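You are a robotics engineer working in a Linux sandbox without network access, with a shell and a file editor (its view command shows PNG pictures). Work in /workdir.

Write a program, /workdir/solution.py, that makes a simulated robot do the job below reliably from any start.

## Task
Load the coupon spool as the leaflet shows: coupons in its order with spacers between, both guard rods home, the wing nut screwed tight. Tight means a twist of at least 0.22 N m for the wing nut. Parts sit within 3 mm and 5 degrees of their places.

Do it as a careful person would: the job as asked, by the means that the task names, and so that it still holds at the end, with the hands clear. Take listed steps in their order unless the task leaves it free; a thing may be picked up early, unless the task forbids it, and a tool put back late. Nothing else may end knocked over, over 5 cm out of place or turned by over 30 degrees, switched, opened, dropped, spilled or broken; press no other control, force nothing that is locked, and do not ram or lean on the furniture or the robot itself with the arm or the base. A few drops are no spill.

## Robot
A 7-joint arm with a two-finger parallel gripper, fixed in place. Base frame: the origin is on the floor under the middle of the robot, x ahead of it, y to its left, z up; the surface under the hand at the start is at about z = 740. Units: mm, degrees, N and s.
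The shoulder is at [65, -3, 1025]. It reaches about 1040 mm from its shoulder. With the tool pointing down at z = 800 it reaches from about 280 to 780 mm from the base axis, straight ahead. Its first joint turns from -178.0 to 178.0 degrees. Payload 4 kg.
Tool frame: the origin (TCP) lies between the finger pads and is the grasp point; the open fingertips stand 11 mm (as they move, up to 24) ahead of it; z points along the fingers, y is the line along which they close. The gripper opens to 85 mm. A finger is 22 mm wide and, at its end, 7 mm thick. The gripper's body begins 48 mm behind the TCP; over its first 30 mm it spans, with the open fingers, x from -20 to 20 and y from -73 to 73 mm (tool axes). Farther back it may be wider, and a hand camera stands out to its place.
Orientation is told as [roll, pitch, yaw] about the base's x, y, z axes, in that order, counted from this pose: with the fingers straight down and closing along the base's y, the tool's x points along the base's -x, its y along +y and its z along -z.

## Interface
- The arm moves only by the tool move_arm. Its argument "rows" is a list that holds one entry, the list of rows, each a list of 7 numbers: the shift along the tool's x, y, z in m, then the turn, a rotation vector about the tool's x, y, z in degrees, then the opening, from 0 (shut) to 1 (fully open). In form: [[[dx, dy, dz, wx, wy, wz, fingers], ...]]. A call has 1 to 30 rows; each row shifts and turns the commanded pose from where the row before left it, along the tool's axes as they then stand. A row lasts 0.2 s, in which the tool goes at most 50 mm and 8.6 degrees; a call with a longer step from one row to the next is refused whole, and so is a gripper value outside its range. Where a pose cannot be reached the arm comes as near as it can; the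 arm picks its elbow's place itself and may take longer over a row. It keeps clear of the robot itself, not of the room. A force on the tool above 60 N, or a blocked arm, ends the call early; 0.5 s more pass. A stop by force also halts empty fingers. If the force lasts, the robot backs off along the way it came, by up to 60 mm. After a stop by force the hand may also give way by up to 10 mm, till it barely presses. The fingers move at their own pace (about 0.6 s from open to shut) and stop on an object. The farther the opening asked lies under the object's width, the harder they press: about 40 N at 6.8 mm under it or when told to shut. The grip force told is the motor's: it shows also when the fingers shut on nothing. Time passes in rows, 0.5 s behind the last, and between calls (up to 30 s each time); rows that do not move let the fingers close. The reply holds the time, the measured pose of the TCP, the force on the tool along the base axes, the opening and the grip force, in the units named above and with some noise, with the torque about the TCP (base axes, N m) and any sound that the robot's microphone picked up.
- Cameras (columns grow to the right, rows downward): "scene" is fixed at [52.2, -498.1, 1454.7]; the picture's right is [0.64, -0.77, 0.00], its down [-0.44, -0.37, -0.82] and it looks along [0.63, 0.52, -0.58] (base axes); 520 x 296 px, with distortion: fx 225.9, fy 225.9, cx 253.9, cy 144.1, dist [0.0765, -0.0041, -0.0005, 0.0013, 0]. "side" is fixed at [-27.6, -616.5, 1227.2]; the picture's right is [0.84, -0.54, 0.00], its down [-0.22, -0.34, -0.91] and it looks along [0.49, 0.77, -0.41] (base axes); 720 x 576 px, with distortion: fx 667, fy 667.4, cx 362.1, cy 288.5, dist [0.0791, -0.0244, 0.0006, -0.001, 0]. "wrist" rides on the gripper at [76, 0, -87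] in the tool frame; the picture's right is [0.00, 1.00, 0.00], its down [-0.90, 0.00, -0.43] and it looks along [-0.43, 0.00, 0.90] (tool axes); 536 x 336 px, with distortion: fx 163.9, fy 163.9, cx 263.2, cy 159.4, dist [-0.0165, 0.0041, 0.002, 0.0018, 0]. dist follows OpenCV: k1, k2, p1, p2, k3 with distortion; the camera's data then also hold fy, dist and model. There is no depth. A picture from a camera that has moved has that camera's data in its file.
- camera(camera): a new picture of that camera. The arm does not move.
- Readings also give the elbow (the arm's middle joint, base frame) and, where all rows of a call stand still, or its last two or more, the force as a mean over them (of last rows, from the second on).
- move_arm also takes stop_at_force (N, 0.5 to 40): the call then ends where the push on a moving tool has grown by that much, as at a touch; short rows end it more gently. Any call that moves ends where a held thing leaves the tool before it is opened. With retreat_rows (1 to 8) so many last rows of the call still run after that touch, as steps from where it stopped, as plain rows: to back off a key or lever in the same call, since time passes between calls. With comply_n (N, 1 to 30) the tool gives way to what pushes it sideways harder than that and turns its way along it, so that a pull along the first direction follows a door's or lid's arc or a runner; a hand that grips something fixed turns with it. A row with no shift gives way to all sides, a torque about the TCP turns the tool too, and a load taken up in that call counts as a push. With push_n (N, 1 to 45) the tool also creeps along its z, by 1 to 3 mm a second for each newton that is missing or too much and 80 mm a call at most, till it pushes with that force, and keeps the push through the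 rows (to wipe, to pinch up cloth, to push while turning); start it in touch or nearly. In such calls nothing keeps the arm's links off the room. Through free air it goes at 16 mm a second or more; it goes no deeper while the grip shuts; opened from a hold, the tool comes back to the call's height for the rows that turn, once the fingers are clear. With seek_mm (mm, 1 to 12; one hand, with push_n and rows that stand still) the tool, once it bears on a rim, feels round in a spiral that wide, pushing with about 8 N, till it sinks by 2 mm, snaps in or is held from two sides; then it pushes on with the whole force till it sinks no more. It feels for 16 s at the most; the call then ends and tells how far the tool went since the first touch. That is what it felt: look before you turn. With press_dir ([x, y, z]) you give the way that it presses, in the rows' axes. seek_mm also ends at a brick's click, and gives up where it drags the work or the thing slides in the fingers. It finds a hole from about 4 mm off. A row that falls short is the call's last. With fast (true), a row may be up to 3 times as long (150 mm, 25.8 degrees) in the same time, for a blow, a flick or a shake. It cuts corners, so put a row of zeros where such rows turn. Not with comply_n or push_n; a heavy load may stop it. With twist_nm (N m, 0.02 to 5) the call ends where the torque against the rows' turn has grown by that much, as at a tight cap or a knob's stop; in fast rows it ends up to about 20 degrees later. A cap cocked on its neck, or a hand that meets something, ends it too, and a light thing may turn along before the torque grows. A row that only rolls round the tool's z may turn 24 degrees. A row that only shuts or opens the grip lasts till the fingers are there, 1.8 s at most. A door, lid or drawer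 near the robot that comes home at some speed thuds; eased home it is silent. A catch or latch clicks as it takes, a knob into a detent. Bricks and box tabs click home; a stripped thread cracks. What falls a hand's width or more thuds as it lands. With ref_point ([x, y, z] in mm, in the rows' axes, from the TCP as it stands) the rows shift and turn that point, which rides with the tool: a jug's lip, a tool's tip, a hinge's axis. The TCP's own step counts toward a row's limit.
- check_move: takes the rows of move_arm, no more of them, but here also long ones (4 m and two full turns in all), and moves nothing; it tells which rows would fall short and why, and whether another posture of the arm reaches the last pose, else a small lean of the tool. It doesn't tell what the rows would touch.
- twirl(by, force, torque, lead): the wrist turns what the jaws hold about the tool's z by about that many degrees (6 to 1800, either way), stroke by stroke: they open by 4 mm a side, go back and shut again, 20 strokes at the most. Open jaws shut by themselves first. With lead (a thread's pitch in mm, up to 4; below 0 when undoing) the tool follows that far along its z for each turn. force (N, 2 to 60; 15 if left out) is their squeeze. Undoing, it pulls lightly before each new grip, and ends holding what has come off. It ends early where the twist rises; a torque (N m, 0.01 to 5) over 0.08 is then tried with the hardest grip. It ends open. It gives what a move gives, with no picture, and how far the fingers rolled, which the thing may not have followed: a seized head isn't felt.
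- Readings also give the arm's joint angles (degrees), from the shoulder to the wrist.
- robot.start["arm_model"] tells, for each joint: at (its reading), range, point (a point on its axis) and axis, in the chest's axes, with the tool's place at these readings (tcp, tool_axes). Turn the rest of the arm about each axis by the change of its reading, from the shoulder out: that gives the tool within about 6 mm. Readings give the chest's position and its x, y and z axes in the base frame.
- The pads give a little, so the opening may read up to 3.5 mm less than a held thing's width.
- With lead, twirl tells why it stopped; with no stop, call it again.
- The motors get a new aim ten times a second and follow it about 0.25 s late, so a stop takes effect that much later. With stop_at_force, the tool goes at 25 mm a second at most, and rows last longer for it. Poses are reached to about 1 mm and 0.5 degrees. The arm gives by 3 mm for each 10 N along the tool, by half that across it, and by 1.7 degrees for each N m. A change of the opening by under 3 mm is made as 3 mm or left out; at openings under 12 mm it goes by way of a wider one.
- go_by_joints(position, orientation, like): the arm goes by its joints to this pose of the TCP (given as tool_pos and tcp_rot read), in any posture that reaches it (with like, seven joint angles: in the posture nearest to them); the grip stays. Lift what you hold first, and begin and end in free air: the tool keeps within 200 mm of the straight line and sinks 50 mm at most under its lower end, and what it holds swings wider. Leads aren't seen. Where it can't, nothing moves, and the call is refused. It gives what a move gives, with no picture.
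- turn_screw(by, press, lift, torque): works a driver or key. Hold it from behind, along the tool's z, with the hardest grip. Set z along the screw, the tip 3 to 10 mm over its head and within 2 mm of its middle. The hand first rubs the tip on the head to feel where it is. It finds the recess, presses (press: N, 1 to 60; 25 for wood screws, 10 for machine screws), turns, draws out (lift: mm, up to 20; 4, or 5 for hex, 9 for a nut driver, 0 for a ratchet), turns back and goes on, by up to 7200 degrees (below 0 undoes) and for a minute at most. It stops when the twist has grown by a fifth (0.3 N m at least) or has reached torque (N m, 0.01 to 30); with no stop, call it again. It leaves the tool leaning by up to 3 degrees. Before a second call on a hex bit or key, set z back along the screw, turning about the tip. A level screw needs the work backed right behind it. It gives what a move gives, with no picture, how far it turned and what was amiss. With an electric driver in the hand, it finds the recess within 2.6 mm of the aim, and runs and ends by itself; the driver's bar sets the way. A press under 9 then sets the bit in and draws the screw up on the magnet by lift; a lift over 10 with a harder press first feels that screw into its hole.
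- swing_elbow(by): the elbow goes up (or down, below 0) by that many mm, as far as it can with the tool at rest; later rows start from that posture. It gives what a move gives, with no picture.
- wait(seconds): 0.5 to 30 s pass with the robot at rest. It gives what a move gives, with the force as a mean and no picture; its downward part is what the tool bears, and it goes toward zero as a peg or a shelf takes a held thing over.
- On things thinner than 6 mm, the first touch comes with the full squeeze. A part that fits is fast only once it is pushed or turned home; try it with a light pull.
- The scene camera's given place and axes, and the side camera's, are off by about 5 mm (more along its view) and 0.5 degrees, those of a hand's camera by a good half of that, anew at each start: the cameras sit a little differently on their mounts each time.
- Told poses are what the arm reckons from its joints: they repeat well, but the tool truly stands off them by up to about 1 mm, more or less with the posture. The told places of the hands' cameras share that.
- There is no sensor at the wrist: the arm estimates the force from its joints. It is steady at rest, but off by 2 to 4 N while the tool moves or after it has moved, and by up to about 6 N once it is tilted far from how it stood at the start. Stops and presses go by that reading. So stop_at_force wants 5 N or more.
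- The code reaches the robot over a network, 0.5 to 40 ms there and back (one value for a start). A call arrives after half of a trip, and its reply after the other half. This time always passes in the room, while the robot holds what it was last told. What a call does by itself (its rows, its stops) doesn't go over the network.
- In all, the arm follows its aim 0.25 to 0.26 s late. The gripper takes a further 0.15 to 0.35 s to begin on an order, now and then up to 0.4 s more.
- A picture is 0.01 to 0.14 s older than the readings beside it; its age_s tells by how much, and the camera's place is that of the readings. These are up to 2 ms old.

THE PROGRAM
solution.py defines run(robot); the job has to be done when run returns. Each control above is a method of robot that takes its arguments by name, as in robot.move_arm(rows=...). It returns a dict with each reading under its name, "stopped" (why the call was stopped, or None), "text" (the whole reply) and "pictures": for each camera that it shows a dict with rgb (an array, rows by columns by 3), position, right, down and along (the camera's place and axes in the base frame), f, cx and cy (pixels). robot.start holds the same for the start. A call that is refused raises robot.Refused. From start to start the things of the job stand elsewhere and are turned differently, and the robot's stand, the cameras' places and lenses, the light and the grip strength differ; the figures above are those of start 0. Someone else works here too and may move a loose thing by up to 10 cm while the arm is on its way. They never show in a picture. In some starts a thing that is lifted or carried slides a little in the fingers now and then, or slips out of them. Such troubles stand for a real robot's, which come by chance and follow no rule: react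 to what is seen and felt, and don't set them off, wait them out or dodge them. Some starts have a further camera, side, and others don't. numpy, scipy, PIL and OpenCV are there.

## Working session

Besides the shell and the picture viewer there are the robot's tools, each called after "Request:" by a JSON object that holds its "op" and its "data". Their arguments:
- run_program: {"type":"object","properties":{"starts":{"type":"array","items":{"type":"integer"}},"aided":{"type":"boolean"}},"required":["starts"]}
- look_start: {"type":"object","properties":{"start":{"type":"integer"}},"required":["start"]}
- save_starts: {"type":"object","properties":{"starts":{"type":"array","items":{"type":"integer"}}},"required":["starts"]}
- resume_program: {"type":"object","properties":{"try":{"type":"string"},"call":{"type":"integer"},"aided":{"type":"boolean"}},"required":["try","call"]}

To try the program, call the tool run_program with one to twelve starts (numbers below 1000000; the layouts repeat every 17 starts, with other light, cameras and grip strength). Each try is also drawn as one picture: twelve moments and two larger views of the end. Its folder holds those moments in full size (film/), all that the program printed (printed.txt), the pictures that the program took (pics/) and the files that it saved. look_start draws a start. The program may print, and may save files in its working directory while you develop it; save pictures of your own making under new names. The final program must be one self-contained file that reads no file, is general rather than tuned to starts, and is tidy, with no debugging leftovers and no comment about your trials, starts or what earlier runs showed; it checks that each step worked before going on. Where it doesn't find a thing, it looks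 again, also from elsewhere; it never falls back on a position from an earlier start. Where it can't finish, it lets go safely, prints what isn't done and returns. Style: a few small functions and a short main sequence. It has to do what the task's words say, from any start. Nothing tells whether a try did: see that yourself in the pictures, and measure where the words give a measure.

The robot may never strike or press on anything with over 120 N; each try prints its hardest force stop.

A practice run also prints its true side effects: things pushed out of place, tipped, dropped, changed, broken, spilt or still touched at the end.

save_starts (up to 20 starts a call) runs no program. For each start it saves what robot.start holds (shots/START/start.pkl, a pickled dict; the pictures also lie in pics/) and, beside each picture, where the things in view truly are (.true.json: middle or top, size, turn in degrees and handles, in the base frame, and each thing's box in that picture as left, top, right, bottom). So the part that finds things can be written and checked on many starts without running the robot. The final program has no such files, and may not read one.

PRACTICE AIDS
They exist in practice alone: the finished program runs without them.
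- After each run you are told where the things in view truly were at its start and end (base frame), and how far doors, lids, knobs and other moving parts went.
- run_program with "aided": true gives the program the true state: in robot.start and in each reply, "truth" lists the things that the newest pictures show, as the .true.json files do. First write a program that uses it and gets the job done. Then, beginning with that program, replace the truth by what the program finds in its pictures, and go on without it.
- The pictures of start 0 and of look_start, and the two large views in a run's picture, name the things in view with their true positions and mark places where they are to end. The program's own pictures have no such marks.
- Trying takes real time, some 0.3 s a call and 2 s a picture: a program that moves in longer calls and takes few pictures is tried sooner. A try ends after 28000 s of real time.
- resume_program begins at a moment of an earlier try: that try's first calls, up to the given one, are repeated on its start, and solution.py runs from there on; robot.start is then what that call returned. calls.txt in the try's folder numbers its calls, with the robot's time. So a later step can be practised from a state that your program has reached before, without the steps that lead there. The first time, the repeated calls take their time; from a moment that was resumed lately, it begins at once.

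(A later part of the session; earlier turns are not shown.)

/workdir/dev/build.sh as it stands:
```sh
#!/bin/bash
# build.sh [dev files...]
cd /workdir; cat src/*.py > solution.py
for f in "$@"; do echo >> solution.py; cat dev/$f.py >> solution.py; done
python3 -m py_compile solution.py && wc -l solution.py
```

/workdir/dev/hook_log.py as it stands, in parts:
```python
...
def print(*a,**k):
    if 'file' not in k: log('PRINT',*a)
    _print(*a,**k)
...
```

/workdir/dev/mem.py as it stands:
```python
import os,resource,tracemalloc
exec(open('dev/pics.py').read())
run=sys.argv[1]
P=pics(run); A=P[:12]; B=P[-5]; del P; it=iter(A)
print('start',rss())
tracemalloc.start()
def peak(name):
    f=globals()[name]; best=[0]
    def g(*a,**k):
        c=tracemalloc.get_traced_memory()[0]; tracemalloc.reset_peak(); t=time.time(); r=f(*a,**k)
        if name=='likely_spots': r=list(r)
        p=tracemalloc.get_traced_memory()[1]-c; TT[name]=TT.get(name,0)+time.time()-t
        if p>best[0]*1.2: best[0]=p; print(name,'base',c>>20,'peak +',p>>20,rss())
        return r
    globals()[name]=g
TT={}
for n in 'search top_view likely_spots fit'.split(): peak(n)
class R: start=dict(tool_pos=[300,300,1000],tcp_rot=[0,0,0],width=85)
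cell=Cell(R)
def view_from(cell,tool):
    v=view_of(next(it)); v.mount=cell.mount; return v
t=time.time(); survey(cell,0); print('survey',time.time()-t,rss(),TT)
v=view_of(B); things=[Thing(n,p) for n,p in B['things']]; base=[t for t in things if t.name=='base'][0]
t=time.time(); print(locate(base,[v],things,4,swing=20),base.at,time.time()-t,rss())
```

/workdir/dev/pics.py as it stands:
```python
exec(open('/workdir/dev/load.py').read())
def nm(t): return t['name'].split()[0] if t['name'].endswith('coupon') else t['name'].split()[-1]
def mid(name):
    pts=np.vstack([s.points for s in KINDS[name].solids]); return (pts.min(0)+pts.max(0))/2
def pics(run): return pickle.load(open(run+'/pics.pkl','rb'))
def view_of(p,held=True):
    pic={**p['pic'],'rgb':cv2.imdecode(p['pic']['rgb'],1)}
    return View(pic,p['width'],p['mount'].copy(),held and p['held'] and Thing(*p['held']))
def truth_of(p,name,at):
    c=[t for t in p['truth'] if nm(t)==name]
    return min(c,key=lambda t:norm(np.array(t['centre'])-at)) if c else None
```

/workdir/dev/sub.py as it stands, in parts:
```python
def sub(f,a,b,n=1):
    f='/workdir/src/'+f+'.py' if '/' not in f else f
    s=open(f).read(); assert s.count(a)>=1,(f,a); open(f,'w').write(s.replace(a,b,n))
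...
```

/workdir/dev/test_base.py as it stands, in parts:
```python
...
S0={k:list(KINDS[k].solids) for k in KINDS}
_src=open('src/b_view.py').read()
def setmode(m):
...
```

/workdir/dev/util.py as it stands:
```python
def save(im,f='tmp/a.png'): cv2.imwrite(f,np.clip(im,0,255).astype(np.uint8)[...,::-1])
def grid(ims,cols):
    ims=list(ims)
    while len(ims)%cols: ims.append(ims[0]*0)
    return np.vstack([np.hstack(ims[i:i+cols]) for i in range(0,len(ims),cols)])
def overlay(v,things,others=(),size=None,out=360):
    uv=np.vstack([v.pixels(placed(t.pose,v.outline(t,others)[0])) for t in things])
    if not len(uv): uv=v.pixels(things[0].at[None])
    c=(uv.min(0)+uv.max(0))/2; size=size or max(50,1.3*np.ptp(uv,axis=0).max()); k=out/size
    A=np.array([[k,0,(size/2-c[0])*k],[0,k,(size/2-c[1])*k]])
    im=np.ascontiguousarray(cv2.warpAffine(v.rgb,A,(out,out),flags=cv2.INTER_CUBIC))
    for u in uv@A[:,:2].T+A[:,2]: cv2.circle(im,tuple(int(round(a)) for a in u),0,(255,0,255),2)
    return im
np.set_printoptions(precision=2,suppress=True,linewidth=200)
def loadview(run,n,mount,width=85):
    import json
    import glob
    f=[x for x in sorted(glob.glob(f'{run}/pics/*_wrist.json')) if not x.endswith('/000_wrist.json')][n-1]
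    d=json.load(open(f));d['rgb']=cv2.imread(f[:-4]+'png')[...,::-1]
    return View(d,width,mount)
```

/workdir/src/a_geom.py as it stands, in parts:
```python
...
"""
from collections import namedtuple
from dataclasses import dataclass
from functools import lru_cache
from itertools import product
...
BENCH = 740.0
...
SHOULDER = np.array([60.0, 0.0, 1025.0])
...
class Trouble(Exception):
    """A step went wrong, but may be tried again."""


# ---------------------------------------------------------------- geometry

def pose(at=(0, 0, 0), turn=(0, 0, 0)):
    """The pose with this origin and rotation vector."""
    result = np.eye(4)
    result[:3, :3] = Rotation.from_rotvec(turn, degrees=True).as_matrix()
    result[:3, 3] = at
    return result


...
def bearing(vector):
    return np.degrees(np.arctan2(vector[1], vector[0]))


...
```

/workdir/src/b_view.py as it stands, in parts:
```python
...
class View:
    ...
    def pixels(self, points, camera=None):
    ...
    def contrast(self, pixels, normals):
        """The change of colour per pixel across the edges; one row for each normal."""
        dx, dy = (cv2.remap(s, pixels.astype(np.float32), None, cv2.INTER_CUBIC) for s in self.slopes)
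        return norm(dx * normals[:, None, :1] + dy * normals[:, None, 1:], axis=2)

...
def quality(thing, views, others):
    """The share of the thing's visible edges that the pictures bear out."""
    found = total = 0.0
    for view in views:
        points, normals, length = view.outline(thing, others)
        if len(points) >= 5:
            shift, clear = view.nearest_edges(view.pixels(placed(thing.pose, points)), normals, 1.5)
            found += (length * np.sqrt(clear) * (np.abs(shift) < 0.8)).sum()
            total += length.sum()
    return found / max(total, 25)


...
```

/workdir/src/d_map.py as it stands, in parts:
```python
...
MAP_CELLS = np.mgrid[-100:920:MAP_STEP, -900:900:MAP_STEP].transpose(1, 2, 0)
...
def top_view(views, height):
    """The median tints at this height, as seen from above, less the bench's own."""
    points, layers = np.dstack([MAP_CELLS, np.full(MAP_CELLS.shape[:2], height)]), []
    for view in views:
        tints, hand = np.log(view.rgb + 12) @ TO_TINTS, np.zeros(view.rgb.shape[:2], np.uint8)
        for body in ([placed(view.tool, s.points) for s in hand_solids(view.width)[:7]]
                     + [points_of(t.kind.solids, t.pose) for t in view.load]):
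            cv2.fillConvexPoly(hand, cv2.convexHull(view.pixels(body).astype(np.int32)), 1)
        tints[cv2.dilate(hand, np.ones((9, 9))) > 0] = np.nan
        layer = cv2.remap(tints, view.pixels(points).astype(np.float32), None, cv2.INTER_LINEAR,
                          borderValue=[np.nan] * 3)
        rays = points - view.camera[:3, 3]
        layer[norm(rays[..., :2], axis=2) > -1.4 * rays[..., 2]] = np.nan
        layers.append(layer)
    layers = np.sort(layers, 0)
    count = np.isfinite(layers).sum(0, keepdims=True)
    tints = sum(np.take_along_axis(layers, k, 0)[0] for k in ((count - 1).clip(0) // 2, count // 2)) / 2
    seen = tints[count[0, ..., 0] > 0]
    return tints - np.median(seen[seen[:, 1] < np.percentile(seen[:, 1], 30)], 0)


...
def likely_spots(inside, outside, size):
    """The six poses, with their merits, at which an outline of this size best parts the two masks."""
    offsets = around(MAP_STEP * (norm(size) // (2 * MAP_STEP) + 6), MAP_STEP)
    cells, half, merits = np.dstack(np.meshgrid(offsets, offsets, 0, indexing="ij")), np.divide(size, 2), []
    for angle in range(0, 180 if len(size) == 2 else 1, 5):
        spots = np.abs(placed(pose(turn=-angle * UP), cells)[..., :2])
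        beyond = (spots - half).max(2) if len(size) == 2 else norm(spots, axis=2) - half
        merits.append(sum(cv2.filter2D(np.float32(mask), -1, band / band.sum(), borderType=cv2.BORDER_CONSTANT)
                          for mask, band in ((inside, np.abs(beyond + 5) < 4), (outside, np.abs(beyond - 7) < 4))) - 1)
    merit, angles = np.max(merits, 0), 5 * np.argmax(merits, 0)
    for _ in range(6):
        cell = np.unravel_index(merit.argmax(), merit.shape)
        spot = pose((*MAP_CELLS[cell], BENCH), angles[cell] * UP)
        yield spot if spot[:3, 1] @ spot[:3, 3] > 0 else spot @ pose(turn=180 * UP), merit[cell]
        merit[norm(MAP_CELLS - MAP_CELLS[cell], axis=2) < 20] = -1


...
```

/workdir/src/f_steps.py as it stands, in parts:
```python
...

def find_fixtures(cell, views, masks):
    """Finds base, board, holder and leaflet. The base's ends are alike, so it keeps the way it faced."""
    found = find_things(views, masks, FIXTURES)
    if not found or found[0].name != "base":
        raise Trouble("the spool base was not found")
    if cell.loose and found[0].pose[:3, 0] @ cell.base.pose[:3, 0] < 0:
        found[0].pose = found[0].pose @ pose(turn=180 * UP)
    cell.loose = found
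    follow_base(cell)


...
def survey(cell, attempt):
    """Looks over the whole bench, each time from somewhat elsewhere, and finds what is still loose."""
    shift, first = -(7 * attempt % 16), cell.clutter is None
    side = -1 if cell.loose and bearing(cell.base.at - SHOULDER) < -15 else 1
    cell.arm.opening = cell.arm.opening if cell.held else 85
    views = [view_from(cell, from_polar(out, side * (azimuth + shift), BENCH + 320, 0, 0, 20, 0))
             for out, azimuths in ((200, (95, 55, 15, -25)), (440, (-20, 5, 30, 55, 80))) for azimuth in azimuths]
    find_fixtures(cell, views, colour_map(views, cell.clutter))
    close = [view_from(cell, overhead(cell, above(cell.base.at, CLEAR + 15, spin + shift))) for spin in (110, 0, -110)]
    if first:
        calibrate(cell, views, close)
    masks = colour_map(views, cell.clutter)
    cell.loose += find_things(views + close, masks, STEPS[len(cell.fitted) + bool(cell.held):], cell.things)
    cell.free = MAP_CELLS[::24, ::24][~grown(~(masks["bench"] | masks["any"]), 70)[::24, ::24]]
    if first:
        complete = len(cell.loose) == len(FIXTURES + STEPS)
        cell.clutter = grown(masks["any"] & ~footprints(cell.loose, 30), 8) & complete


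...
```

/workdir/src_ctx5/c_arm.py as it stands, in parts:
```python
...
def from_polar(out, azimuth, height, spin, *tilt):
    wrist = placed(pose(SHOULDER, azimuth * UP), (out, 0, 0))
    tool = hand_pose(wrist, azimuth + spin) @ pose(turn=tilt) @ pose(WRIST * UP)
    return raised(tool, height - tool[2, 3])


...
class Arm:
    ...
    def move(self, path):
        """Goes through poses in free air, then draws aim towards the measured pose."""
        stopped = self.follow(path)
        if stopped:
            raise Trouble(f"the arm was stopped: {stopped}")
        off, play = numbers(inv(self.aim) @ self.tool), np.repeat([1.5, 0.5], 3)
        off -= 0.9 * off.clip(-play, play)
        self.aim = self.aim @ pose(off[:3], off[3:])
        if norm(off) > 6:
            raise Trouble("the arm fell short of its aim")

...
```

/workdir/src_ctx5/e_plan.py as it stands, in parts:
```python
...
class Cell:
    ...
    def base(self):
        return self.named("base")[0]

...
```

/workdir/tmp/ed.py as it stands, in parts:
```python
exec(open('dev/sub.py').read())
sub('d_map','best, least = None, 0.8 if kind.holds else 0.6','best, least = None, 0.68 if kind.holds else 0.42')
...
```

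View /workdir/tmp/a.png

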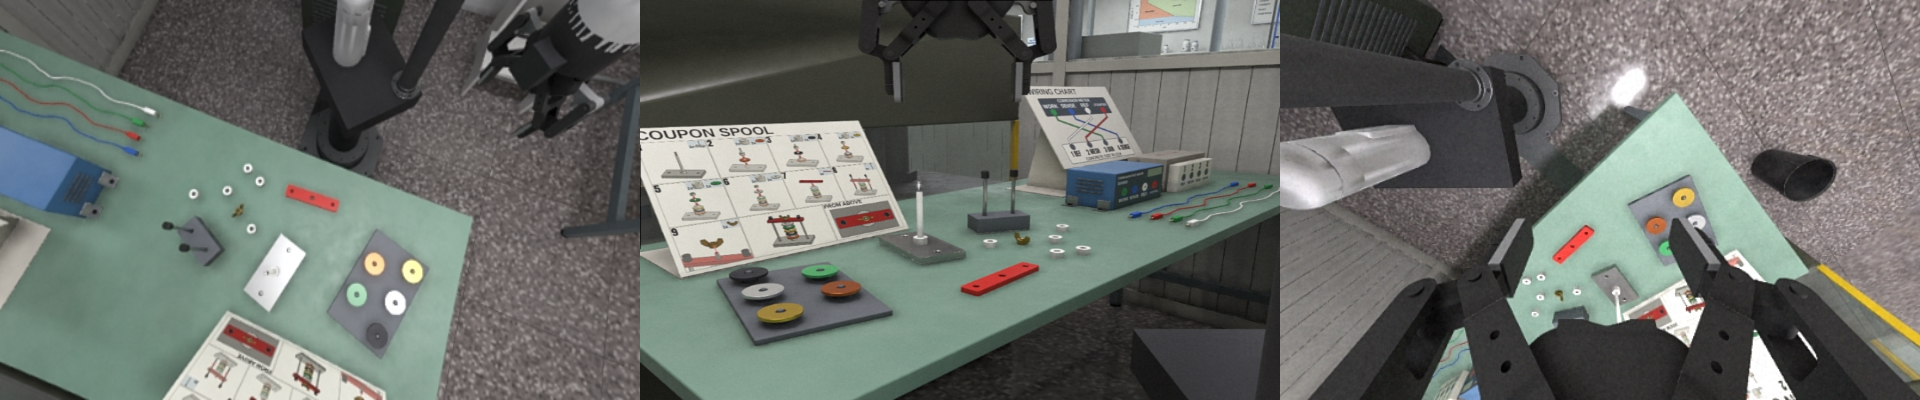

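```bash
cd /workdir; rm -rf src_ctx6; cp -r src src_ctx6; cat dev/sub.py; python3 - <<'E'
exec(open('dev/sub.py').read())
def rep(f,a,b):
    s=open(f).read(); assert s.count(a)==1,(f,a,s.count(a)); open(f,'w').write(s.replace(a,b))
rep('src/a_geom.py','from collections import namedtuple\n','from collections import namedtuple\nfrom contextlib import suppress\n')
rep('src/a_geom.py','''    """A step went wrong, but may be tried again."""
''','''    """A step went wrong, but may be tried again."""


class Blocked(Trouble):
    """The robot's own stand is in the arm's way."""
''')
rep('src/c_arm.py','''            raise Trouble(f"the arm was stopped: {stopped}")''','''            raise (Blocked if "robot's body" in stopped else Trouble)(f"the arm was stopped: {stopped}")''')
rep('src/b_view.py','''        if len(points) >= 5:
            moved = np.einsum("kij,nj->nki", turns, points @ thing.pose[:3, :3].T) + grid[:, :3] + thing.at
            score += length @ (np.sqrt(view.contrast(view.pixels(moved), normals).clip(2, 30)) - 2.8)
''','''        for batch in np.array_split(np.arange(len(grid)), len(grid) // 100 + 1) if len(points) >= 5 else []:
            moved = np.einsum("kij,nj->nki", turns[batch], points @ thing.pose[:3, :3].T) + grid[batch, :3] + thing.at
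            score[batch] += length @ (np.sqrt(view.contrast(view.pixels(moved), normals).clip(2, 30)) - 2.8)
''')
rep('src/d_map.py','''    points, layers = np.dstack([MAP_CELLS, np.full(MAP_CELLS.shape[:2], height)]), []
    for view in views:
''','''    points = np.dstack([MAP_CELLS, np.full(MAP_CELLS.shape[:2], height)])
    layers = np.empty((len(views), *points.shape), np.float32)
    for view, layer in zip(views, layers):
''')
rep('src/d_map.py','''        layer = cv2.remap(tints, view.pixels(points).astype(np.float32), None, cv2.INTER_LINEAR,
                          borderValue=[np.nan] * 3)
''','''        pixels = np.vstack([view.pixels(strip) for strip in np.array_split(points, 12)]).astype(np.float32)
        layer[:] = cv2.remap(tints, pixels, None, cv2.INTER_LINEAR, borderValue=[np.nan] * 3)
''')
rep('src/d_map.py','''        layers.append(layer)
    layers = np.sort(layers, 0)
''','''    layers.sort(0)
''')
rep('src/d_map.py','''    cells, half, merits = np.dstack(np.meshgrid(offsets, offsets, 0, indexing="ij")), np.divide(size, 2), []
''','''    cells, half = np.dstack(np.meshgrid(offsets, offsets, 0, indexing="ij")), np.divide(size, 2)
    merit, angles = np.full(inside.shape, -1.0), np.zeros(inside.shape)
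''')
rep('src/d_map.py','''        merits.append(sum(cv2.filter2D(np.float32(mask), -1, band / band.sum(), borderType=cv2.BORDER_CONSTANT)
                          for mask, band in ((inside, np.abs(beyond + 5) < 4), (outside, np.abs(beyond - 7) < 4))) - 1)
    merit, angles = np.max(merits, 0), 5 * np.argmax(merits, 0)
''','''        match = sum(cv2.filter2D(np.float32(mask), -1, band / band.sum(), borderType=cv2.BORDER_CONSTANT)
                    for mask, band in ((inside, np.abs(beyond + 5) < 4), (outside, np.abs(beyond - 7) < 4))) - 1
        angles[match > merit] = angle
        merit = np.maximum(merit, match)
''')
rep('src/f_steps.py','''def find_fixtures(cell''','''def scan_bench(cell, shift):
    """Pictures along two arcs over the bench, but for those from which the robot's stand keeps the arm."""
    side, views = -1 if cell.loose and bearing(cell.base.at - SHOULDER) < -15 else 1, []
    cell.arm.opening = cell.arm.opening if cell.held else 85
    for out, azimuths in ((200, (95, 55, 15, -25)), (440, (-20, 5, 30, 55, 80))):
        for azimuth in azimuths:
            with suppress(Blocked):
                views.append(view_from(cell, from_polar(out, side * (azimuth + shift), BENCH + 320, 0, 0, 20, 0)))
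    if len(views) < 6:
        raise Trouble("the arm cannot get over the bench")
    return views


def find_fixtures(cell''')
rep('src/f_steps.py','''    side = -1 if cell.loose and bearing(cell.base.at - SHOULDER) < -15 else 1
    cell.arm.opening = cell.arm.opening if cell.held else 85
    views = [view_from(cell, from_polar(out, side * (azimuth + shift), BENCH + 320, 0, 0, 20, 0))
             for out, azimuths in ((200, (95, 55, 15, -25)), (440, (-20, 5, 30, 55, 80))) for azimuth in azimuths]
''','''    views = scan_bench(cell, shift)
''')
E
cat dev/load.py; python3 dev/mem.py runs/036_start99; awk 'length>120' src/*.py
```

```text
def sub(f,a,b,n=1):
    f='/workdir/src/'+f+'.py' if '/' not in f else f
    s=open(f).read(); assert s.count(a)>=1,(f,a); open(f,'w').write(s.replace(a,b,n))
def fn(f,name,new,indent=''):
    """replace function name in file f by text new"""
    import re
    f='/workdir/src/'+f+'.py'; s=open(f).read()
    m=re.search(rf'^{indent}def {name}\(.*?(?=\n+(?:{indent}\S|\S|\Z)(?<!\n {{{len(indent)+1}}}))',s,re.S|re.M)
    lines=s[m.start():].split('\n'); k=1
    while k<len(lines) and (not lines[k].strip() or lines[k].startswith(indent+' ')): k+=1
    while not lines[k-1].strip(): k-=1
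    open(f,'w').write(s[:m.start()]+new.strip('\n')+'\n'+'\n'.join(lines[k:]))
import glob,pickle,json,sys,time
for f in sorted(glob.glob('/workdir/src/*.py'))+['/workdir/dev/util.py']: exec(compile(open(f).read(),f,'exec'))
start (122, 121)
top_view base 55 peak + 75 (187, 237)
likely_spots base 59 peak + 19 (199, 237)
search base 58 peak + 6 (199, 237)
fit base 58 peak + 0 (199, 237)
search base 58 peak + 8 (199, 237)
fit base 58 peak + 1 (199, 237)
fit base 74 peak + 6 (205, 256)
survey 34.43909525871277 (206, 256) {'top_view': 1.1770429611206055, 'likely_spots': 8.934015989303589, 'search': 10.837362289428711, 'fit': 10.599369764328003}
0.8717566505169967 [420.15 415.34 739.99] 0.1919417381286621 (206, 256)
```

```bash
cd /workdir; dev/build.sh; python3 -m pyflakes solution.py 2>/dev/null | head; grep -n "open(\|pickle\|truth" solution.py
```

```text
1368 solution.py
```

Request:
{"op": "run_program", "data": {"starts": [102,103,104,105,106,107,108,109,110], "aided": false}}

```text
start 102: the program ran to its end; ended at 893 s after 631 calls; force stops 0; side effects: none; picture: runs/037_start102/film.png
truly, at the start (base frame, mm): spool base middle [475.0, 111.0, 817.0], turned -95.0 degrees; copper disc coupon middle [442.0, 294.0, 764.0], turned 98.0 degrees; spool spacer middle [302.0, 62.0, 747.0], turned 104.0 degrees; scaled disc coupon middle [554.0, 397.0, 764.0], turned 98.0 degrees; spool spacer middle [364.0, 30.0, 747.0], turned 80.0 degrees; brass disc coupon middle [388.0, 373.0, 764.0], turned 98.0 degrees; spool spacer middle [283.0, -127.0, 747.0], turned 113.0 degrees; coated disc coupon middle [525.0, 305.0, 764.0], turned 98.0 degrees; spool spacer middle [288.0, -57.0, 747.0], turned 94.0 degrees; aluminium disc coupon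 middle [471.0, 385.0, 764.0], turned 98.0 degrees; spool spacer middle [424.0, -128.0, 747.0], turned -120.0 degrees; top bar middle [572.0, 23.0, 745.0], turned -94.0 degrees; guard rod middle [499.0, -121.0, 818.0], turned 80.0 degrees; guard rod middle [489.0, -180.0, 818.0], turned 80.0 degrees; wing nut middle [425.0, -26.0, 752.0], turned -6.0 degrees; rod holder middle [493.0, -149.0, 760.0], turned -100.0 degrees
truly, at the end (base frame, mm): spool base middle [475.0, 111.0, 817.0], turned -95.0 degrees; copper disc coupon middle [475.0, 111.0, 773.0], turned 69.0 degrees; spool spacer middle [474.0, 110.0, 801.0], turned 84.0 degrees; scaled disc coupon middle [475.0, 111.0, 792.0], turned 54.0 degrees; spool spacer middle [474.0, 111.0, 783.0], turned 101.0 degrees; brass disc coupon middle [475.0, 110.0, 811.0], turned 54.0 degrees; spool spacer middle [475.0, 111.0, 858.0], turned 136.0 degrees; coated disc coupon middle [475.0, 111.0, 830.0], turned 58.0 degrees; spool spacer middle [475.0, 111.0, 839.0], turned 104.0 degrees; aluminium disc coupon middle [474.0, 111.0, 849.0], turned 49.0 degrees; spool spacer middle [475.0, 110.0, 820.0], turned 40.0 degrees; top bar middle [475.0, 111.0, 870.0], turned -96.0 degrees; guard rod middle [469.0, 51.0, 819.0], turned 86.0 degrees; guard rod middle [481.0, 171.0, 819.0], turned 128.0 degrees; wing nut middle [475.0, 111.0, 887.0], turned -30.0 degrees; coupon peg board middle [477.0, 342.0, 754.0], turned -82.0 degrees
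Trouble with the scaled: the scaled was not found
The spool is loaded and its nut is tight.

start 103: the program ran to its end; ended at 821 s after 601 calls; force stops 0; side effects: none; picture: runs/037_start103/film.png
truly, at the start (base frame, mm): spool base middle [468.0, 369.0, 817.0], turned 54.0 degrees; copper disc coupon middle [305.0, 532.0, 764.0], turned 104.0 degrees; spool spacer middle [487.0, 127.0, 747.0], turned 100.0 degrees; scaled disc coupon middle [406.0, 647.0, 764.0], turned 104.0 degrees; spool spacer middle [614.0, 225.0, 747.0], turned 105.0 degrees; brass disc coupon middle [243.0, 605.0, 764.0], turned 104.0 degrees; spool spacer middle [701.0, 122.0, 747.0], turned 148.0 degrees; coated disc coupon middle [387.0, 553.0, 764.0], turned 104.0 degrees; spool spacer middle [649.0, 277.0, 747.0], turned 143.0 degrees; aluminium disc coupon middle [325.0, 626.0, 764.0], turned 104.0 degrees; spool spacer middle [560.0, 279.0, 747.0], turned 159.0 degrees; top bar middle [381.0, 254.0, 745.0], turned 135.0 degrees; guard rod middle [754.0, 272.0, 818.0], turned 108.0 degrees; guard rod middle [772.0, 215.0, 818.0], turned 108.0 degrees; wing nut middle [576.0, 357.0, 752.0], turned 26.0 degrees; coupon peg board middle [335.0, 585.0, 754.0], turned -76.0 degrees
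truly, at the end (base frame, mm): spool base middle [469.0, 369.0, 817.0], turned 49.0 degrees; copper disc coupon middle [468.0, 370.0, 773.0], turned 68.0 degrees; spool spacer middle [469.0, 369.0, 839.0], turned 119.0 degrees; scaled disc coupon middle [468.0, 369.0, 792.0], turned 78.0 degrees; spool spacer middle [468.0, 370.0, 820.0], turned 124.0 degrees; brass disc coupon middle [469.0, 369.0, 811.0], turned 63.0 degrees; spool spacer middle [468.0, 369.0, 858.0], turned 167.0 degrees; coated disc coupon middle [469.0, 370.0, 830.0], turned 70.0 degrees; spool spacer middle [469.0, 369.0, 802.0], turned 153.0 degrees; aluminium disc coupon middle [468.0, 370.0, 849.0], turned 75.0 degrees; spool spacer middle [469.0, 369.0, 783.0], turned 150.0 degrees; top bar middle [469.0, 369.0, 870.0], turned -132.0 degrees; guard rod middle [429.0, 324.0, 819.0], turned 116.0 degrees; guard rod middle [509.0, 414.0, 819.0], turned 116.0 degrees; wing nut middle [469.0, 369.0, 887.0], turned 1.0 degrees; coupon peg board middle [335.0, 585.0, 754.0], turned -76.0 degrees
The spool is loaded and its nut is tight.

start 104: the program ran to its end; ended at 898 s after 661 calls; force stops 0; side effects: none; picture: runs/037_start104/film.png
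truly, at the start (base frame, mm): spool base middle [634.0, 19.0, 817.0], turned 166.0 degrees; copper disc coupon middle [565.0, 293.0, 764.0], turned 82.0 degrees; spool spacer middle [445.0, -60.0, 747.0], turned -13.0 degrees; scaled disc coupon middle [701.0, 362.0, 764.0], turned 82.0 degrees; spool spacer middle [493.0, -72.0, 747.0], turned 102.0 degrees; brass disc coupon middle [534.0, 384.0, 764.0], turned 82.0 degrees; spool spacer middle [590.0, -254.0, 747.0], turned 104.0 degrees; coated disc coupon middle [648.0, 282.0, 764.0], turned 82.0 degrees; spool spacer middle [536.0, -114.0, 747.0], turned 85.0 degrees; aluminium disc coupon middle [618.0, 373.0, 764.0], turned 82.0 degrees; spool spacer middle [606.0, -168.0, 747.0], turned 115.0 degrees; top bar middle [445.0, 79.0, 745.0], turned 99.0 degrees; guard rod middle [710.0, -198.0, 818.0], turned 90.0 degrees; guard rod middle [710.0, -258.0, 818.0], turned 90.0 degrees; wing nut middle [646.0, -107.0, 752.0], turned 6.0 degrees; rod holder middle [708.0, -227.0, 760.0], turned -90.0 degrees
truly, at the end (base frame, mm): spool base middle [634.0, 19.0, 817.0], turned 166.0 degrees; copper disc coupon middle [634.0, 19.0, 773.0], turned 37.0 degrees; spool spacer middle [634.0, 19.0, 839.0], turned -2.0 degrees; scaled disc coupon middle [633.0, 19.0, 792.0], turned 60.0 degrees; spool spacer middle [633.0, 19.0, 802.0], turned 119.0 degrees; brass disc coupon middle [633.0, 19.0, 811.0], turned 32.0 degrees; spool spacer middle [634.0, 18.0, 858.0], turned 133.0 degrees; coated disc coupon middle [634.0, 19.0, 830.0], turned 51.0 degrees; spool spacer middle [634.0, 19.0, 783.0], turned 91.0 degrees; aluminium disc coupon middle [633.0, 19.0, 849.0], turned 52.0 degrees; spool spacer middle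 [633.0, 19.0, 820.0], turned 154.0 degrees; top bar middle [634.0, 18.0, 870.0], turned -14.0 degrees; guard rod middle [693.0, 4.0, 819.0], turned 100.0 degrees; guard rod middle [575.0, 33.0, 819.0], turned 105.0 degrees; wing nut middle [634.0, 19.0, 887.0], turned -101.0 degrees; leaflet middle [896.0, 74.0, 873.0], turned -89.0 degrees
Trouble with the copper: the part slipped out of the fingers
The spool is loaded and its nut is tight.

start 105: the program ran to its end; ended at 889 s after 652 calls; force stops 0; side effects: none; picture: runs/037_start105/film.png
truly, at the start (base frame, mm): spool base middle [406.0, 428.0, 817.0], turned -136.0 degrees; copper disc coupon middle [149.0, 476.0, 764.0], turned 150.0 degrees; spool spacer middle [313.0, 133.0, 747.0], turned -68.0 degrees; scaled disc coupon middle [137.0, 628.0, 764.0], turned 150.0 degrees; spool spacer middle [397.0, 264.0, 747.0], turned 147.0 degrees; brass disc coupon middle [53.0, 483.0, 764.0], turned 150.0 degrees; spool spacer middle [518.0, 192.0, 747.0], turned -50.0 degrees; coated disc coupon middle [191.0, 549.0, 764.0], turned 150.0 degrees; spool spacer middle [444.0, 241.0, 747.0], turned 119.0 degrees; aluminium disc coupon middle [95.0, 555.0, 764.0], turned 150.0 degrees; spool spacer middle [406.0, 133.0, 747.0], turned -157.0 degrees; top bar middle [277.0, 301.0, 745.0], turned 93.0 degrees; guard rod middle [597.0, 279.0, 818.0], turned 163.0 degrees; guard rod middle [654.0, 262.0, 818.0], turned 163.0 degrees; wing nut middle [492.0, 361.0, 752.0], turned 25.0 degrees; rod holder middle [624.0, 269.0, 760.0], turned -17.0 degrees
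truly, at the end (base frame, mm): spool base middle [406.0, 428.0, 817.0], turned -141.0 degrees; copper disc coupon middle [405.0, 429.0, 773.0], turned 110.0 degrees; spool spacer middle [406.0, 428.0, 858.0], turned 29.0 degrees; scaled disc coupon middle [405.0, 428.0, 792.0], turned 113.0 degrees; spool spacer middle [405.0, 428.0, 783.0], turned 165.0 degrees; brass disc coupon middle [405.0, 428.0, 811.0], turned 97.0 degrees; spool spacer middle [405.0, 428.0, 820.0], turned -28.0 degrees; coated disc coupon middle [405.0, 428.0, 830.0], turned 113.0 degrees; spool spacer middle [405.0, 428.0, 801.0], turned 110.0 degrees; aluminium disc coupon middle [405.0, 428.0, 849.0], turned 96.0 degrees; spool spacer middle [406.0, 428.0, 839.0], turned -137.0 degrees; top bar middle [406.0, 428.0, 870.0], turned 38.0 degrees; guard rod middle [453.0, 465.0, 819.0], turned 173.0 degrees; guard rod middle [359.0, 391.0, 819.0], turned -171.0 degrees; wing nut middle [406.0, 428.0, 887.0], turned -82.0 degrees; leaflet middle [536.0, 638.0, 873.0], turned -39.0 degrees
Trouble with the spacer: the spacer is not where it was
The spool is loaded and its nut is tight.

start 106: the program ran to its end; ended at 851 s after 631 calls; force stops 0; side effects: none; picture: runs/037_start106/film.png
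truly, at the start (base frame, mm): spool base middle [561.0, 392.0, 817.0], turned -123.0 degrees; copper disc coupon middle [288.0, 478.0, 764.0], turned 120.0 degrees; spool spacer middle [438.0, 220.0, 747.0], turned -108.0 degrees; scaled disc coupon middle [353.0, 617.0, 764.0], turned 120.0 degrees; spool spacer middle [493.0, 144.0, 747.0], turned 111.0 degrees; brass disc coupon middle [208.0, 531.0, 764.0], turned 120.0 degrees; spool spacer middle [553.0, 111.0, 747.0], turned 102.0 degrees; coated disc coupon middle [360.0, 521.0, 764.0], turned 120.0 degrees; spool spacer middle [546.0, 166.0, 747.0], turned 141.0 degrees; aluminium disc coupon middle [281.0, 574.0, 764.0], turned 120.0 degrees; spool spacer middle [574.0, 222.0, 747.0], turned 155.0 degrees; top bar middle [410.0, 417.0, 745.0], turned 41.0 degrees; guard rod middle [695.0, 209.0, 818.0], turned 116.0 degrees; guard rod middle [721.0, 155.0, 818.0], turned 116.0 degrees; wing nut middle [668.0, 348.0, 752.0], turned 9.0 degrees; coupon peg board middle [302.0, 537.0, 754.0], turned -60.0 degrees
truly, at the end (base frame, mm): spool base middle [560.0, 391.0, 817.0], turned -126.0 degrees; copper disc coupon middle [560.0, 391.0, 773.0], turned 114.0 degrees; spool spacer middle [560.0, 392.0, 801.0], turned -101.0 degrees; scaled disc coupon middle [560.0, 391.0, 792.0], turned 96.0 degrees; spool spacer middle [560.0, 392.0, 839.0], turned 130.0 degrees; brass disc coupon middle [560.0, 391.0, 811.0], turned 82.0 degrees; spool spacer middle [560.0, 392.0, 858.0], turned 123.0 degrees; coated disc coupon middle [560.0, 392.0, 830.0], turned 96.0 degrees; spool spacer middle [560.0, 391.0, 820.0], turned 129.0 degrees; aluminium disc coupon middle [560.0, 392.0, 849.0], turned 81.0 degrees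; spool spacer middle [560.0, 391.0, 783.0], turned 153.0 degrees; top bar middle [561.0, 392.0, 870.0], turned 54.0 degrees; guard rod middle [525.0, 343.0, 819.0], turned 142.0 degrees; guard rod middle [596.0, 440.0, 819.0], turned 145.0 degrees; wing nut middle [560.0, 391.0, 887.0], turned -97.0 degrees; leaflet middle [693.0, 653.0, 873.0], turned -45.0 degrees
The spool is loaded and its nut is tight.

start 107: the program ran to its end; ended at 989 s after 735 calls; force stops 0; side effects: none; picture: runs/037_start107/film.png
truly, at the start (base frame, mm): spool base middle [502.0, 430.0, 817.0], turned -55.0 degrees; copper disc coupon middle [228.0, 476.0, 764.0], turned 141.0 degrees; spool spacer middle [451.0, 272.0, 747.0], turned 122.0 degrees; scaled disc coupon middle [241.0, 628.0, 764.0], turned 141.0 degrees; spool spacer middle [659.0, 198.0, 747.0], turned -173.0 degrees; brass disc coupon middle [135.0, 498.0, 764.0], turned 141.0 degrees; spool spacer middle [533.0, 138.0, 747.0], turned 124.0 degrees; coated disc coupon middle [281.0, 542.0, 764.0], turned 141.0 degrees; spool spacer middle [483.0, 317.0, 747.0], turned 98.0 degrees; aluminium disc coupon middle [188.0, 563.0, 764.0], turned 141.0 degrees; spool spacer middle [508.0, 241.0, 747.0], turned 147.0 degrees; top bar middle [307.0, 319.0, 745.0], turned 121.0 degrees; guard rod middle [655.0, 390.0, 818.0], turned 154.0 degrees; guard rod middle [709.0, 365.0, 818.0], turned 154.0 degrees; wing nut middle [568.0, 268.0, 752.0], turned 30.0 degrees; coupon peg board middle [221.0, 536.0, 754.0], turned -39.0 degrees
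truly, at the end (base frame, mm): spool base middle [499.0, 428.0, 817.0], turned -59.0 degrees; copper disc coupon middle [499.0, 428.0, 773.0], turned 98.0 degrees; spool spacer middle [498.0, 427.0, 801.0], turned 133.0 degrees; scaled disc coupon middle [499.0, 428.0, 792.0], turned 100.0 degrees; spool spacer middle [498.0, 428.0, 839.0], turned -146.0 degrees; brass disc coupon middle [498.0, 428.0, 811.0], turned 103.0 degrees; spool spacer middle [498.0, 428.0, 858.0], turned 155.0 degrees; coated disc coupon middle [499.0, 427.0, 830.0], turned 103.0 degrees; spool spacer middle [498.0, 428.0, 783.0], turned 109.0 degrees; aluminium disc coupon middle [498.0, 428.0, 849.0], turned 107.0 degrees; spool spacer middle [498.0, 428.0, 820.0], turned 166.0 degrees; top bar middle [499.0, 428.0, 870.0], turned -60.0 degrees; guard rod middle [529.0, 376.0, 819.0], turned 157.0 degrees; guard rod middle [469.0, 480.0, 819.0], turned 152.0 degrees; wing nut middle [499.0, 428.0, 887.0], turned -89.0 degrees; rod holder middle [680.0, 377.0, 760.0], turned -26.0 degrees
Trouble with the bar: the part slipped out of the fingers
Trouble with the nut: the nut is not seen on the post
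The spool is loaded and its nut is tight.

start 108: the program ran to its end; ended at 835 s after 614 calls; force stops 0; side effects: none; picture: runs/037_start108/film.png
truly, at the start (base frame, mm): spool base middle [452.0, 173.0, 817.0], turned -173.0 degrees; copper disc coupon middle [470.0, 339.0, 764.0], turned 91.0 degrees; spool spacer middle [301.0, -50.0, 747.0], turned 93.0 degrees; scaled disc coupon middle [594.0, 428.0, 764.0], turned 91.0 degrees; spool spacer middle [271.0, -118.0, 747.0], turned 173.0 degrees; brass disc coupon middle [426.0, 424.0, 764.0], turned 91.0 degrees; spool spacer middle [319.0, -101.0, 747.0], turned 64.0 degrees; coated disc coupon middle [554.0, 341.0, 764.0], turned 91.0 degrees; spool spacer middle [422.0, -59.0, 747.0], turned 73.0 degrees; aluminium disc coupon middle [510.0, 426.0, 764.0], turned 91.0 degrees; spool spacer middle [375.0, -87.0, 747.0], turned 147.0 degrees; top bar middle [398.0, 20.0, 745.0], turned 177.0 degrees; guard rod middle [479.0, -139.0, 818.0], turned 69.0 degrees; guard rod middle [458.0, -195.0, 818.0], turned 69.0 degrees; wing nut middle [558.0, -5.0, 752.0], turned -5.0 degrees; leaflet middle [708.0, 29.0, 873.0], turned -86.0 degrees
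truly, at the end (base frame, mm): spool base middle [452.0, 172.0, 817.0], turned 173.0 degrees; copper disc coupon middle [452.0, 172.0, 773.0], turned 54.0 degrees; spool spacer middle [453.0, 172.0, 801.0], turned 127.0 degrees; scaled disc coupon middle [452.0, 172.0, 792.0], turned 62.0 degrees; spool spacer middle [452.0, 172.0, 858.0], turned -149.0 degrees; brass disc coupon middle [453.0, 172.0, 811.0], turned 53.0 degrees; spool spacer middle [452.0, 172.0, 839.0], turned 87.0 degrees; coated disc coupon middle [451.0, 172.0, 830.0], turned 66.0 degrees; spool spacer middle [451.0, 172.0, 783.0], turned 98.0 degrees; aluminium disc coupon middle [452.0, 172.0, 849.0], turned 53.0 degrees; spool spacer middle [451.0, 172.0, 820.0], turned 157.0 degrees; top bar middle [452.0, 172.0, 870.0], turned 173.0 degrees; guard rod middle [511.0, 165.0, 819.0], turned 97.0 degrees; guard rod middle [393.0, 179.0, 819.0], turned 99.0 degrees; wing nut middle [452.0, 172.0, 887.0], turned -127.0 degrees; coupon peg board middle [511.0, 383.0, 754.0], turned -89.0 degrees
The spool is loaded and its nut is tight.

start 109: the program ran to its end; ended at 893 s after 649 calls; force stops 0; side effects: none; picture: runs/037_start109/film.png
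truly, at the start (base frame, mm): spool base middle [405.0, 550.0, 817.0], turned 60.0 degrees; copper disc coupon middle [278.0, 611.0, 764.0], turned 149.0 degrees; spool spacer middle [354.0, 325.0, 747.0], turned -152.0 degrees; scaled disc coupon middle [270.0, 763.0, 764.0], turned 149.0 degrees; spool spacer middle [529.0, 271.0, 747.0], turned 135.0 degrees; brass disc coupon middle [183.0, 620.0, 764.0], turned 149.0 degrees; spool spacer middle [407.0, 190.0, 747.0], turned 116.0 degrees; coated disc coupon middle [322.0, 682.0, 764.0], turned 149.0 degrees; spool spacer middle [334.0, 282.0, 747.0], turned 152.0 degrees; aluminium disc coupon middle [227.0, 691.0, 764.0], turned 149.0 degrees; spool spacer middle [419.0, 323.0, 747.0], turned 136.0 degrees; top bar middle [275.0, 413.0, 745.0], turned 6.0 degrees; guard rod middle [585.0, 394.0, 818.0], turned 125.0 degrees; guard rod middle [619.0, 345.0, 818.0], turned 125.0 degrees; wing nut middle [495.0, 400.0, 752.0], turned 15.0 degrees; rod holder middle [600.0, 369.0, 760.0], turned -55.0 degrees
truly, at the end (base frame, mm): spool base middle [403.0, 551.0, 817.0], turned 51.0 degrees; copper disc coupon middle [403.0, 551.0, 773.0], turned 116.0 degrees; spool spacer middle [404.0, 551.0, 801.0], turned -144.0 degrees; scaled disc coupon middle [403.0, 551.0, 792.0], turned 121.0 degrees; spool spacer middle [403.0, 551.0, 839.0], turned 168.0 degrees; brass disc coupon middle [403.0, 551.0, 811.0], turned 123.0 degrees; spool spacer middle [402.0, 550.0, 858.0], turned 137.0 degrees; coated disc coupon middle [402.0, 551.0, 830.0], turned 122.0 degrees; spool spacer middle [402.0, 551.0, 820.0], turned 161.0 degrees; aluminium disc coupon middle [403.0, 551.0, 849.0], turned 121.0 degrees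; spool spacer middle [402.0, 551.0, 783.0], turned 136.0 degrees; top bar middle [403.0, 551.0, 870.0], turned 50.0 degrees; guard rod middle [364.0, 505.0, 819.0], turned 135.0 degrees; guard rod middle [442.0, 597.0, 819.0], turned 129.0 degrees; wing nut middle [403.0, 551.0, 887.0], turned 94.0 degrees; coupon peg board middle [263.0, 669.0, 754.0], turned -31.0 degrees
Trouble with the nut: the holder is not where it was
The spool is loaded and its nut is tight.

start 110: the program ran to its end; ended at 946 s after 661 calls; force stops 0; side effects: none; picture: runs/037_start110/film.png
truly, at the start (base frame, mm): spool base middle [443.0, 397.0, 817.0], turned 164.0 degrees; copper disc coupon middle [248.0, 487.0, 764.0], turned 113.0 degrees; spool spacer middle [368.0, 177.0, 747.0], turned 134.0 degrees; scaled disc coupon middle [331.0, 615.0, 764.0], turned 113.0 degrees; spool spacer middle [419.0, 217.0, 747.0], turned 109.0 degrees; brass disc coupon middle [176.0, 550.0, 764.0], turned 113.0 degrees; spool spacer middle [545.0, 81.0, 747.0], turned 162.0 degrees; coated disc coupon middle [325.0, 519.0, 764.0], turned 113.0 degrees; spool spacer middle [428.0, 159.0, 747.0], turned 108.0 degrees; aluminium disc coupon middle [254.0, 582.0, 764.0], turned 113.0 degrees; spool spacer middle [499.0, 100.0, 747.0], turned 52.0 degrees; top bar middle [294.0, 265.0, 745.0], turned -61.0 degrees; guard rod middle [661.0, 310.0, 818.0], turned 145.0 degrees; guard rod middle [710.0, 276.0, 818.0], turned 145.0 degrees; wing nut middle [564.0, 320.0, 749.0], turned -24.0 degrees; coupon peg board middle [270.0, 543.0, 754.0], turned -67.0 degrees
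truly, at the end (base frame, mm): spool base middle [443.0, 397.0, 817.0], turned 156.0 degrees; copper disc coupon middle [443.0, 397.0, 773.0], turned 61.0 degrees; spool spacer middle [444.0, 397.0, 801.0], turned -175.0 degrees; scaled disc coupon middle [444.0, 397.0, 792.0], turned 94.0 degrees; spool spacer middle [443.0, 397.0, 783.0], turned 118.0 degrees; brass disc coupon middle [444.0, 397.0, 811.0], turned 63.0 degrees; spool spacer middle [443.0, 397.0, 858.0], turned -178.0 degrees; coated disc coupon middle [443.0, 398.0, 830.0], turned 91.0 degrees; spool spacer middle [443.0, 397.0, 820.0], turned 111.0 degrees; aluminium disc coupon middle [443.0, 397.0, 849.0], turned 68.0 degrees; spool spacer middle [444.0, 397.0, 839.0], turned 69.0 degrees; top bar middle [443.0, 397.0, 870.0], turned 155.0 degrees; guard rod middle [388.0, 423.0, 819.0], turned 139.0 degrees; guard rod middle [711.0, 276.0, 818.0], turned 145.0 degrees; wing nut middle [443.0, 397.0, 887.0], turned 79.0 degrees; leaflet middle [645.0, 615.0, 873.0], turned -47.0 degrees
Trouble with the rod: the part slipped out of the fingers
The spool is loaded and its nut is tight.
```

```bash
cd /workdir; cat runs/037_start110/printed.txt; awk '{printf "%s:%s:%s ", $1,$2,substr($4,1,3)}' runs/037_start110/calls.txt | cut -c2900-5200; ls runs/037_start110/pics | grep json | tr '\n' ' ' | cut -c1200-2600
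```

```text
Trouble with the rod: the part slipped out of the fingers
The spool is loaded and its nut is tight.
ov 220:334.1:mov 221:334.1:cam 222:338.1:mov 223:338.1:cam 224:340.0:mov 225:340.1:cam 226:341.1:mov 227:343.0:mov 228:344.9:mov 229:346.8:mov 230:352.2:mov 231:352.2:cam 232:353.6:mov 233:354.8:mov 234:354.8:cam 235:355.8:mov 236:358.1:mov 237:359.2:mov 238:360.5:mov 239:363.4:mov 240:363.5:cam 241:369.0:mov 242:369.0:cam 243:370.5:mov 244:370.5:cam 245:371.5:mov 246:373.4:mov 247:374.8:mov 248:376.4:mov 249:377.6:mov 250:383.9:mov 251:384.0:cam 252:386.5:mov 253:386.5:cam 254:389.1:mov 255:389.1:cam 256:391.6:mov 257:392.9:swi 258:393.0:cam 259:395.7:mov 260:396.6:swi 261:396.6:cam 262:399.1:mov 263:400.0:swi 264:400.0:cam 265:402.5:mov 266:402.6:cam 267:405.1:mov 268:405.1:cam 269:407.7:mov 270:407.7:cam 271:415.7:mov 272:417.0:swi 273:417.0:cam 274:421.2:mov 275:422.0:swi 276:422.0:cam 277:426.2:mov 278:427.8:swi 279:427.9:cam 280:434.5:mov 281:434.5:cam 282:438.4:mov 283:439.5:swi 284:439.5:cam 285:445.2:mov 286:445.2:cam 287:446.9:mov 288:446.9:cam 289:448.2:mov 290:450.2:mov 291:451.5:mov 292:453.4:mov 293:457.2:mov 294:457.3:cam 295:458.9:mov 296:460.1:mov 297:460.1:cam 298:461.4:mov 299:468.3:mov 300:469.4:mov 301:470.8:mov 302:472.5:mov 303:472.5:cam 304:478.8:mov 305:479.9:swi 306:480.0:cam 307:481.9:mov 308:481.9:cam 309:483.3:mov 310:485.3:mov 311:486.6:mov 312:488.5:mov 313:498.8:mov 314:502.5:mov 315:505.0:mov 316:506.1:mov 317:507.5:mov 318:514.0:mov 319:514.0:cam 320:515.9:mov 321:516.0:cam 322:517.0:mov 323:518.9:mov 324:520.7:mov 325:522.6:mov 326:526.2:mov 327:526.2:cam 328:527.8:mov 329:528.9:mov 330:528.9:cam 331:530.1:mov 332:531.7:mov 333:532.8:mov 334:534.1:mov 335:536.3:mov 336:536.3:cam 337:538.5:mov 338:538.5:cam 339:540.5:mov 340:542.4:mov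 341:542.5:cam 342:545.9:mov 343:547.8:mov 344:550.5:mov 345:551.9:mov 346:555.0:mov 347:557.1:mov 348:557.2:cam 349:558.5:mov 350:560.8:mov 351:561.9:mov 352:563.0:mov 353:564.1:mov 354:565.3:mov 355:566.4:mov 356:567.5:mov 357:568.6:mov 358:570.0:mov 359:570.0:cam 360:575.8:mov 361:578.1:mov 362:579.2:mov 363:580.4:mov 364:581.5:mov 365:582.6:mov 366:583.7:mov 367:584.9:mov 368:586.0:mov 369:587.1:mov 370:588.2:mov 371:589.4:mov 372:590.5:mov 373:591.6:mov 374:592.8:mov 375:592.8:cam 376:598.5:mov 377:600.5:mov 378:601.7:mov 379:602.8:mov 380:603.9:mov 381:605.0:mov 382:606.2:mov 383:607.3:mov 38
307_wrist.json 310_wrist.json 313_wrist.json 317_wrist.json 319_wrist.json 322_wrist.json 324_wrist.json 326_wrist.json 333_wrist.json 336_wrist.json 342_wrist.json 346_wrist.json 348_wrist.json 360_wrist.json 362_wrist.json 368_wrist.json 371_wrist.json 378_wrist.json 380_wrist.json 383_wrist.json 390_wrist.json 402_wrist.json 419_wrist.json 435_wrist.json 452_wrist.json 469_wrist.json 485_wrist.json 502_wrist.json 519_wrist.json 535_wrist.json 552_wrist.json 554_wrist.json 559_wrist.json 562_wrist.json 565_wrist.json 568_wrist.json 571_wrist.json 574_wrist.json 577_wrist.json 580_wrist.json 584_wrist.json 587_wrist.json 590_wrist.json 593_wrist.json 595_wrist.json 600_wrist.json 603_wrist.json 606_wrist.json 609_wrist.json 612_wrist.json 615_wrist.json 618_wrist.json 621_wrist.json 624_wrist.json 627_wrist.json 631_wrist.json 634_wrist.json 636_wrist.json 641_wrist.json 644_wrist.json 646_wrist.json 653_wrist.json 658_wrist.json 661_wrist.json 665_wrist.json 668_wrist.json 671_wrist.json 674_wrist.json 677_wrist.json 680_wrist.json 683_wrist.json 686_wrist.json 688_wrist.json 693_wrist.json 696_wrist.json 699_wrist.json 702_wrist.json 705_wrist.json 708_wrist.json 711_wrist.json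 
```

View /workdir/runs/037_start110/film.png

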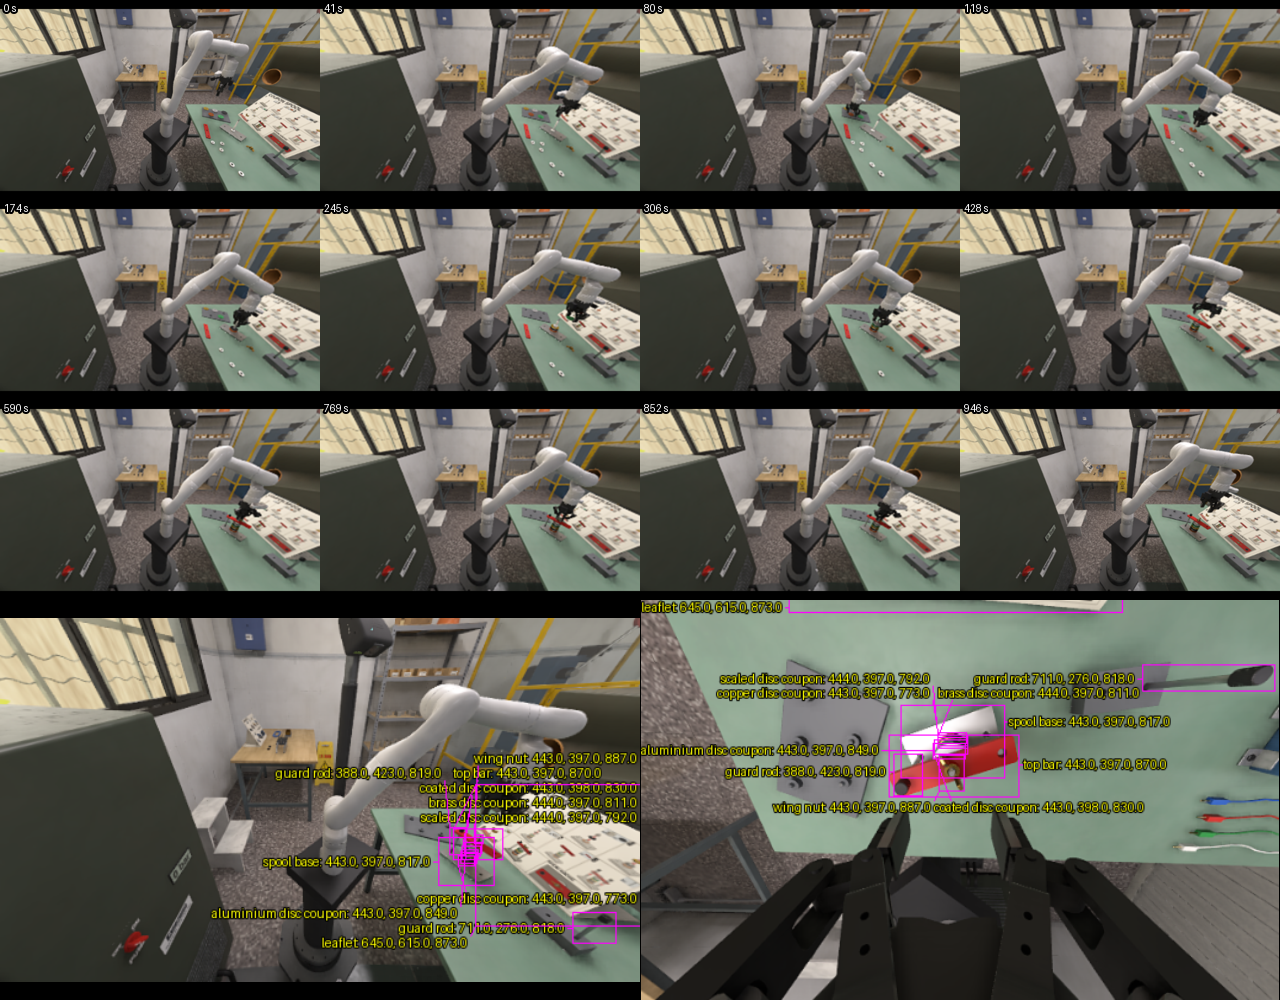

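```bash
cd /workdir; cat > dev/replay.py <<'E'
# pictures of a clean run, by call number
exec(open('dev/pics.py').read())
def run_pics(run):
    calls=[int(l.split()[0]) for l in open(run+'/calls.txt') if l.split()[-1]=='camera']
    fs=[x for x in sorted(glob.glob(f'{run}/pics/*_wrist.json'),key=lambda f:int(f.split('/')[-1].split('_')[0])) if not x.endswith('/000_wrist.json')]
    return calls,fs
def rd(f):
    d=json.load(open(f)); d['rgb']=cv2.imread(f[:-4]+'png')[...,::-1]; return d
E
python3 - <<'E'
exec(open('dev/replay.py').read())
calls,fs=run_pics('runs/037_start110'); print(len(calls),len(fs)); print(calls[:80]); print([f.split('/')[-1][:3] for f in fs[:80]])
E
```

```text
157 157
[2, 4, 7, 10, 13, 15, 17, 19, 21, 24, 26, 29, 32, 34, 40, 43, 49, 51, 53, 59, 62, 68, 70, 72, 78, 81, 87, 90, 92, 98, 101, 107, 109, 111, 117, 120, 126, 128, 130, 136, 139, 145, 147, 149, 155, 158, 164, 166, 168, 174, 177, 183, 185, 187, 193, 196, 202, 204, 206, 212, 215, 221, 223, 225, 231, 234, 240, 242, 244, 251, 253, 255, 258, 261, 264, 266, 268, 270, 273, 276]
['002', '005', '008', '012', '016', '018', '021', '023', '026', '030', '033', '037', '041', '043', '051', '054', '061', '064', '066', '073', '077', '084', '087', '089', '096', '099', '106', '110', '112', '119', '122', '129', '131', '133', '140', '144', '150', '153', '155', '162', '165', '172', '174', '176', '183', '186', '192', '195', '197', '203', '207', '213', '215', '217', '224', '227', '234', '236', '238', '245', '248', '254', '256', '258', '265', '268', '275', '277', '279', '287', '289', '291', '294', '297', '300', '302', '305', '307', '310', '313']
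```

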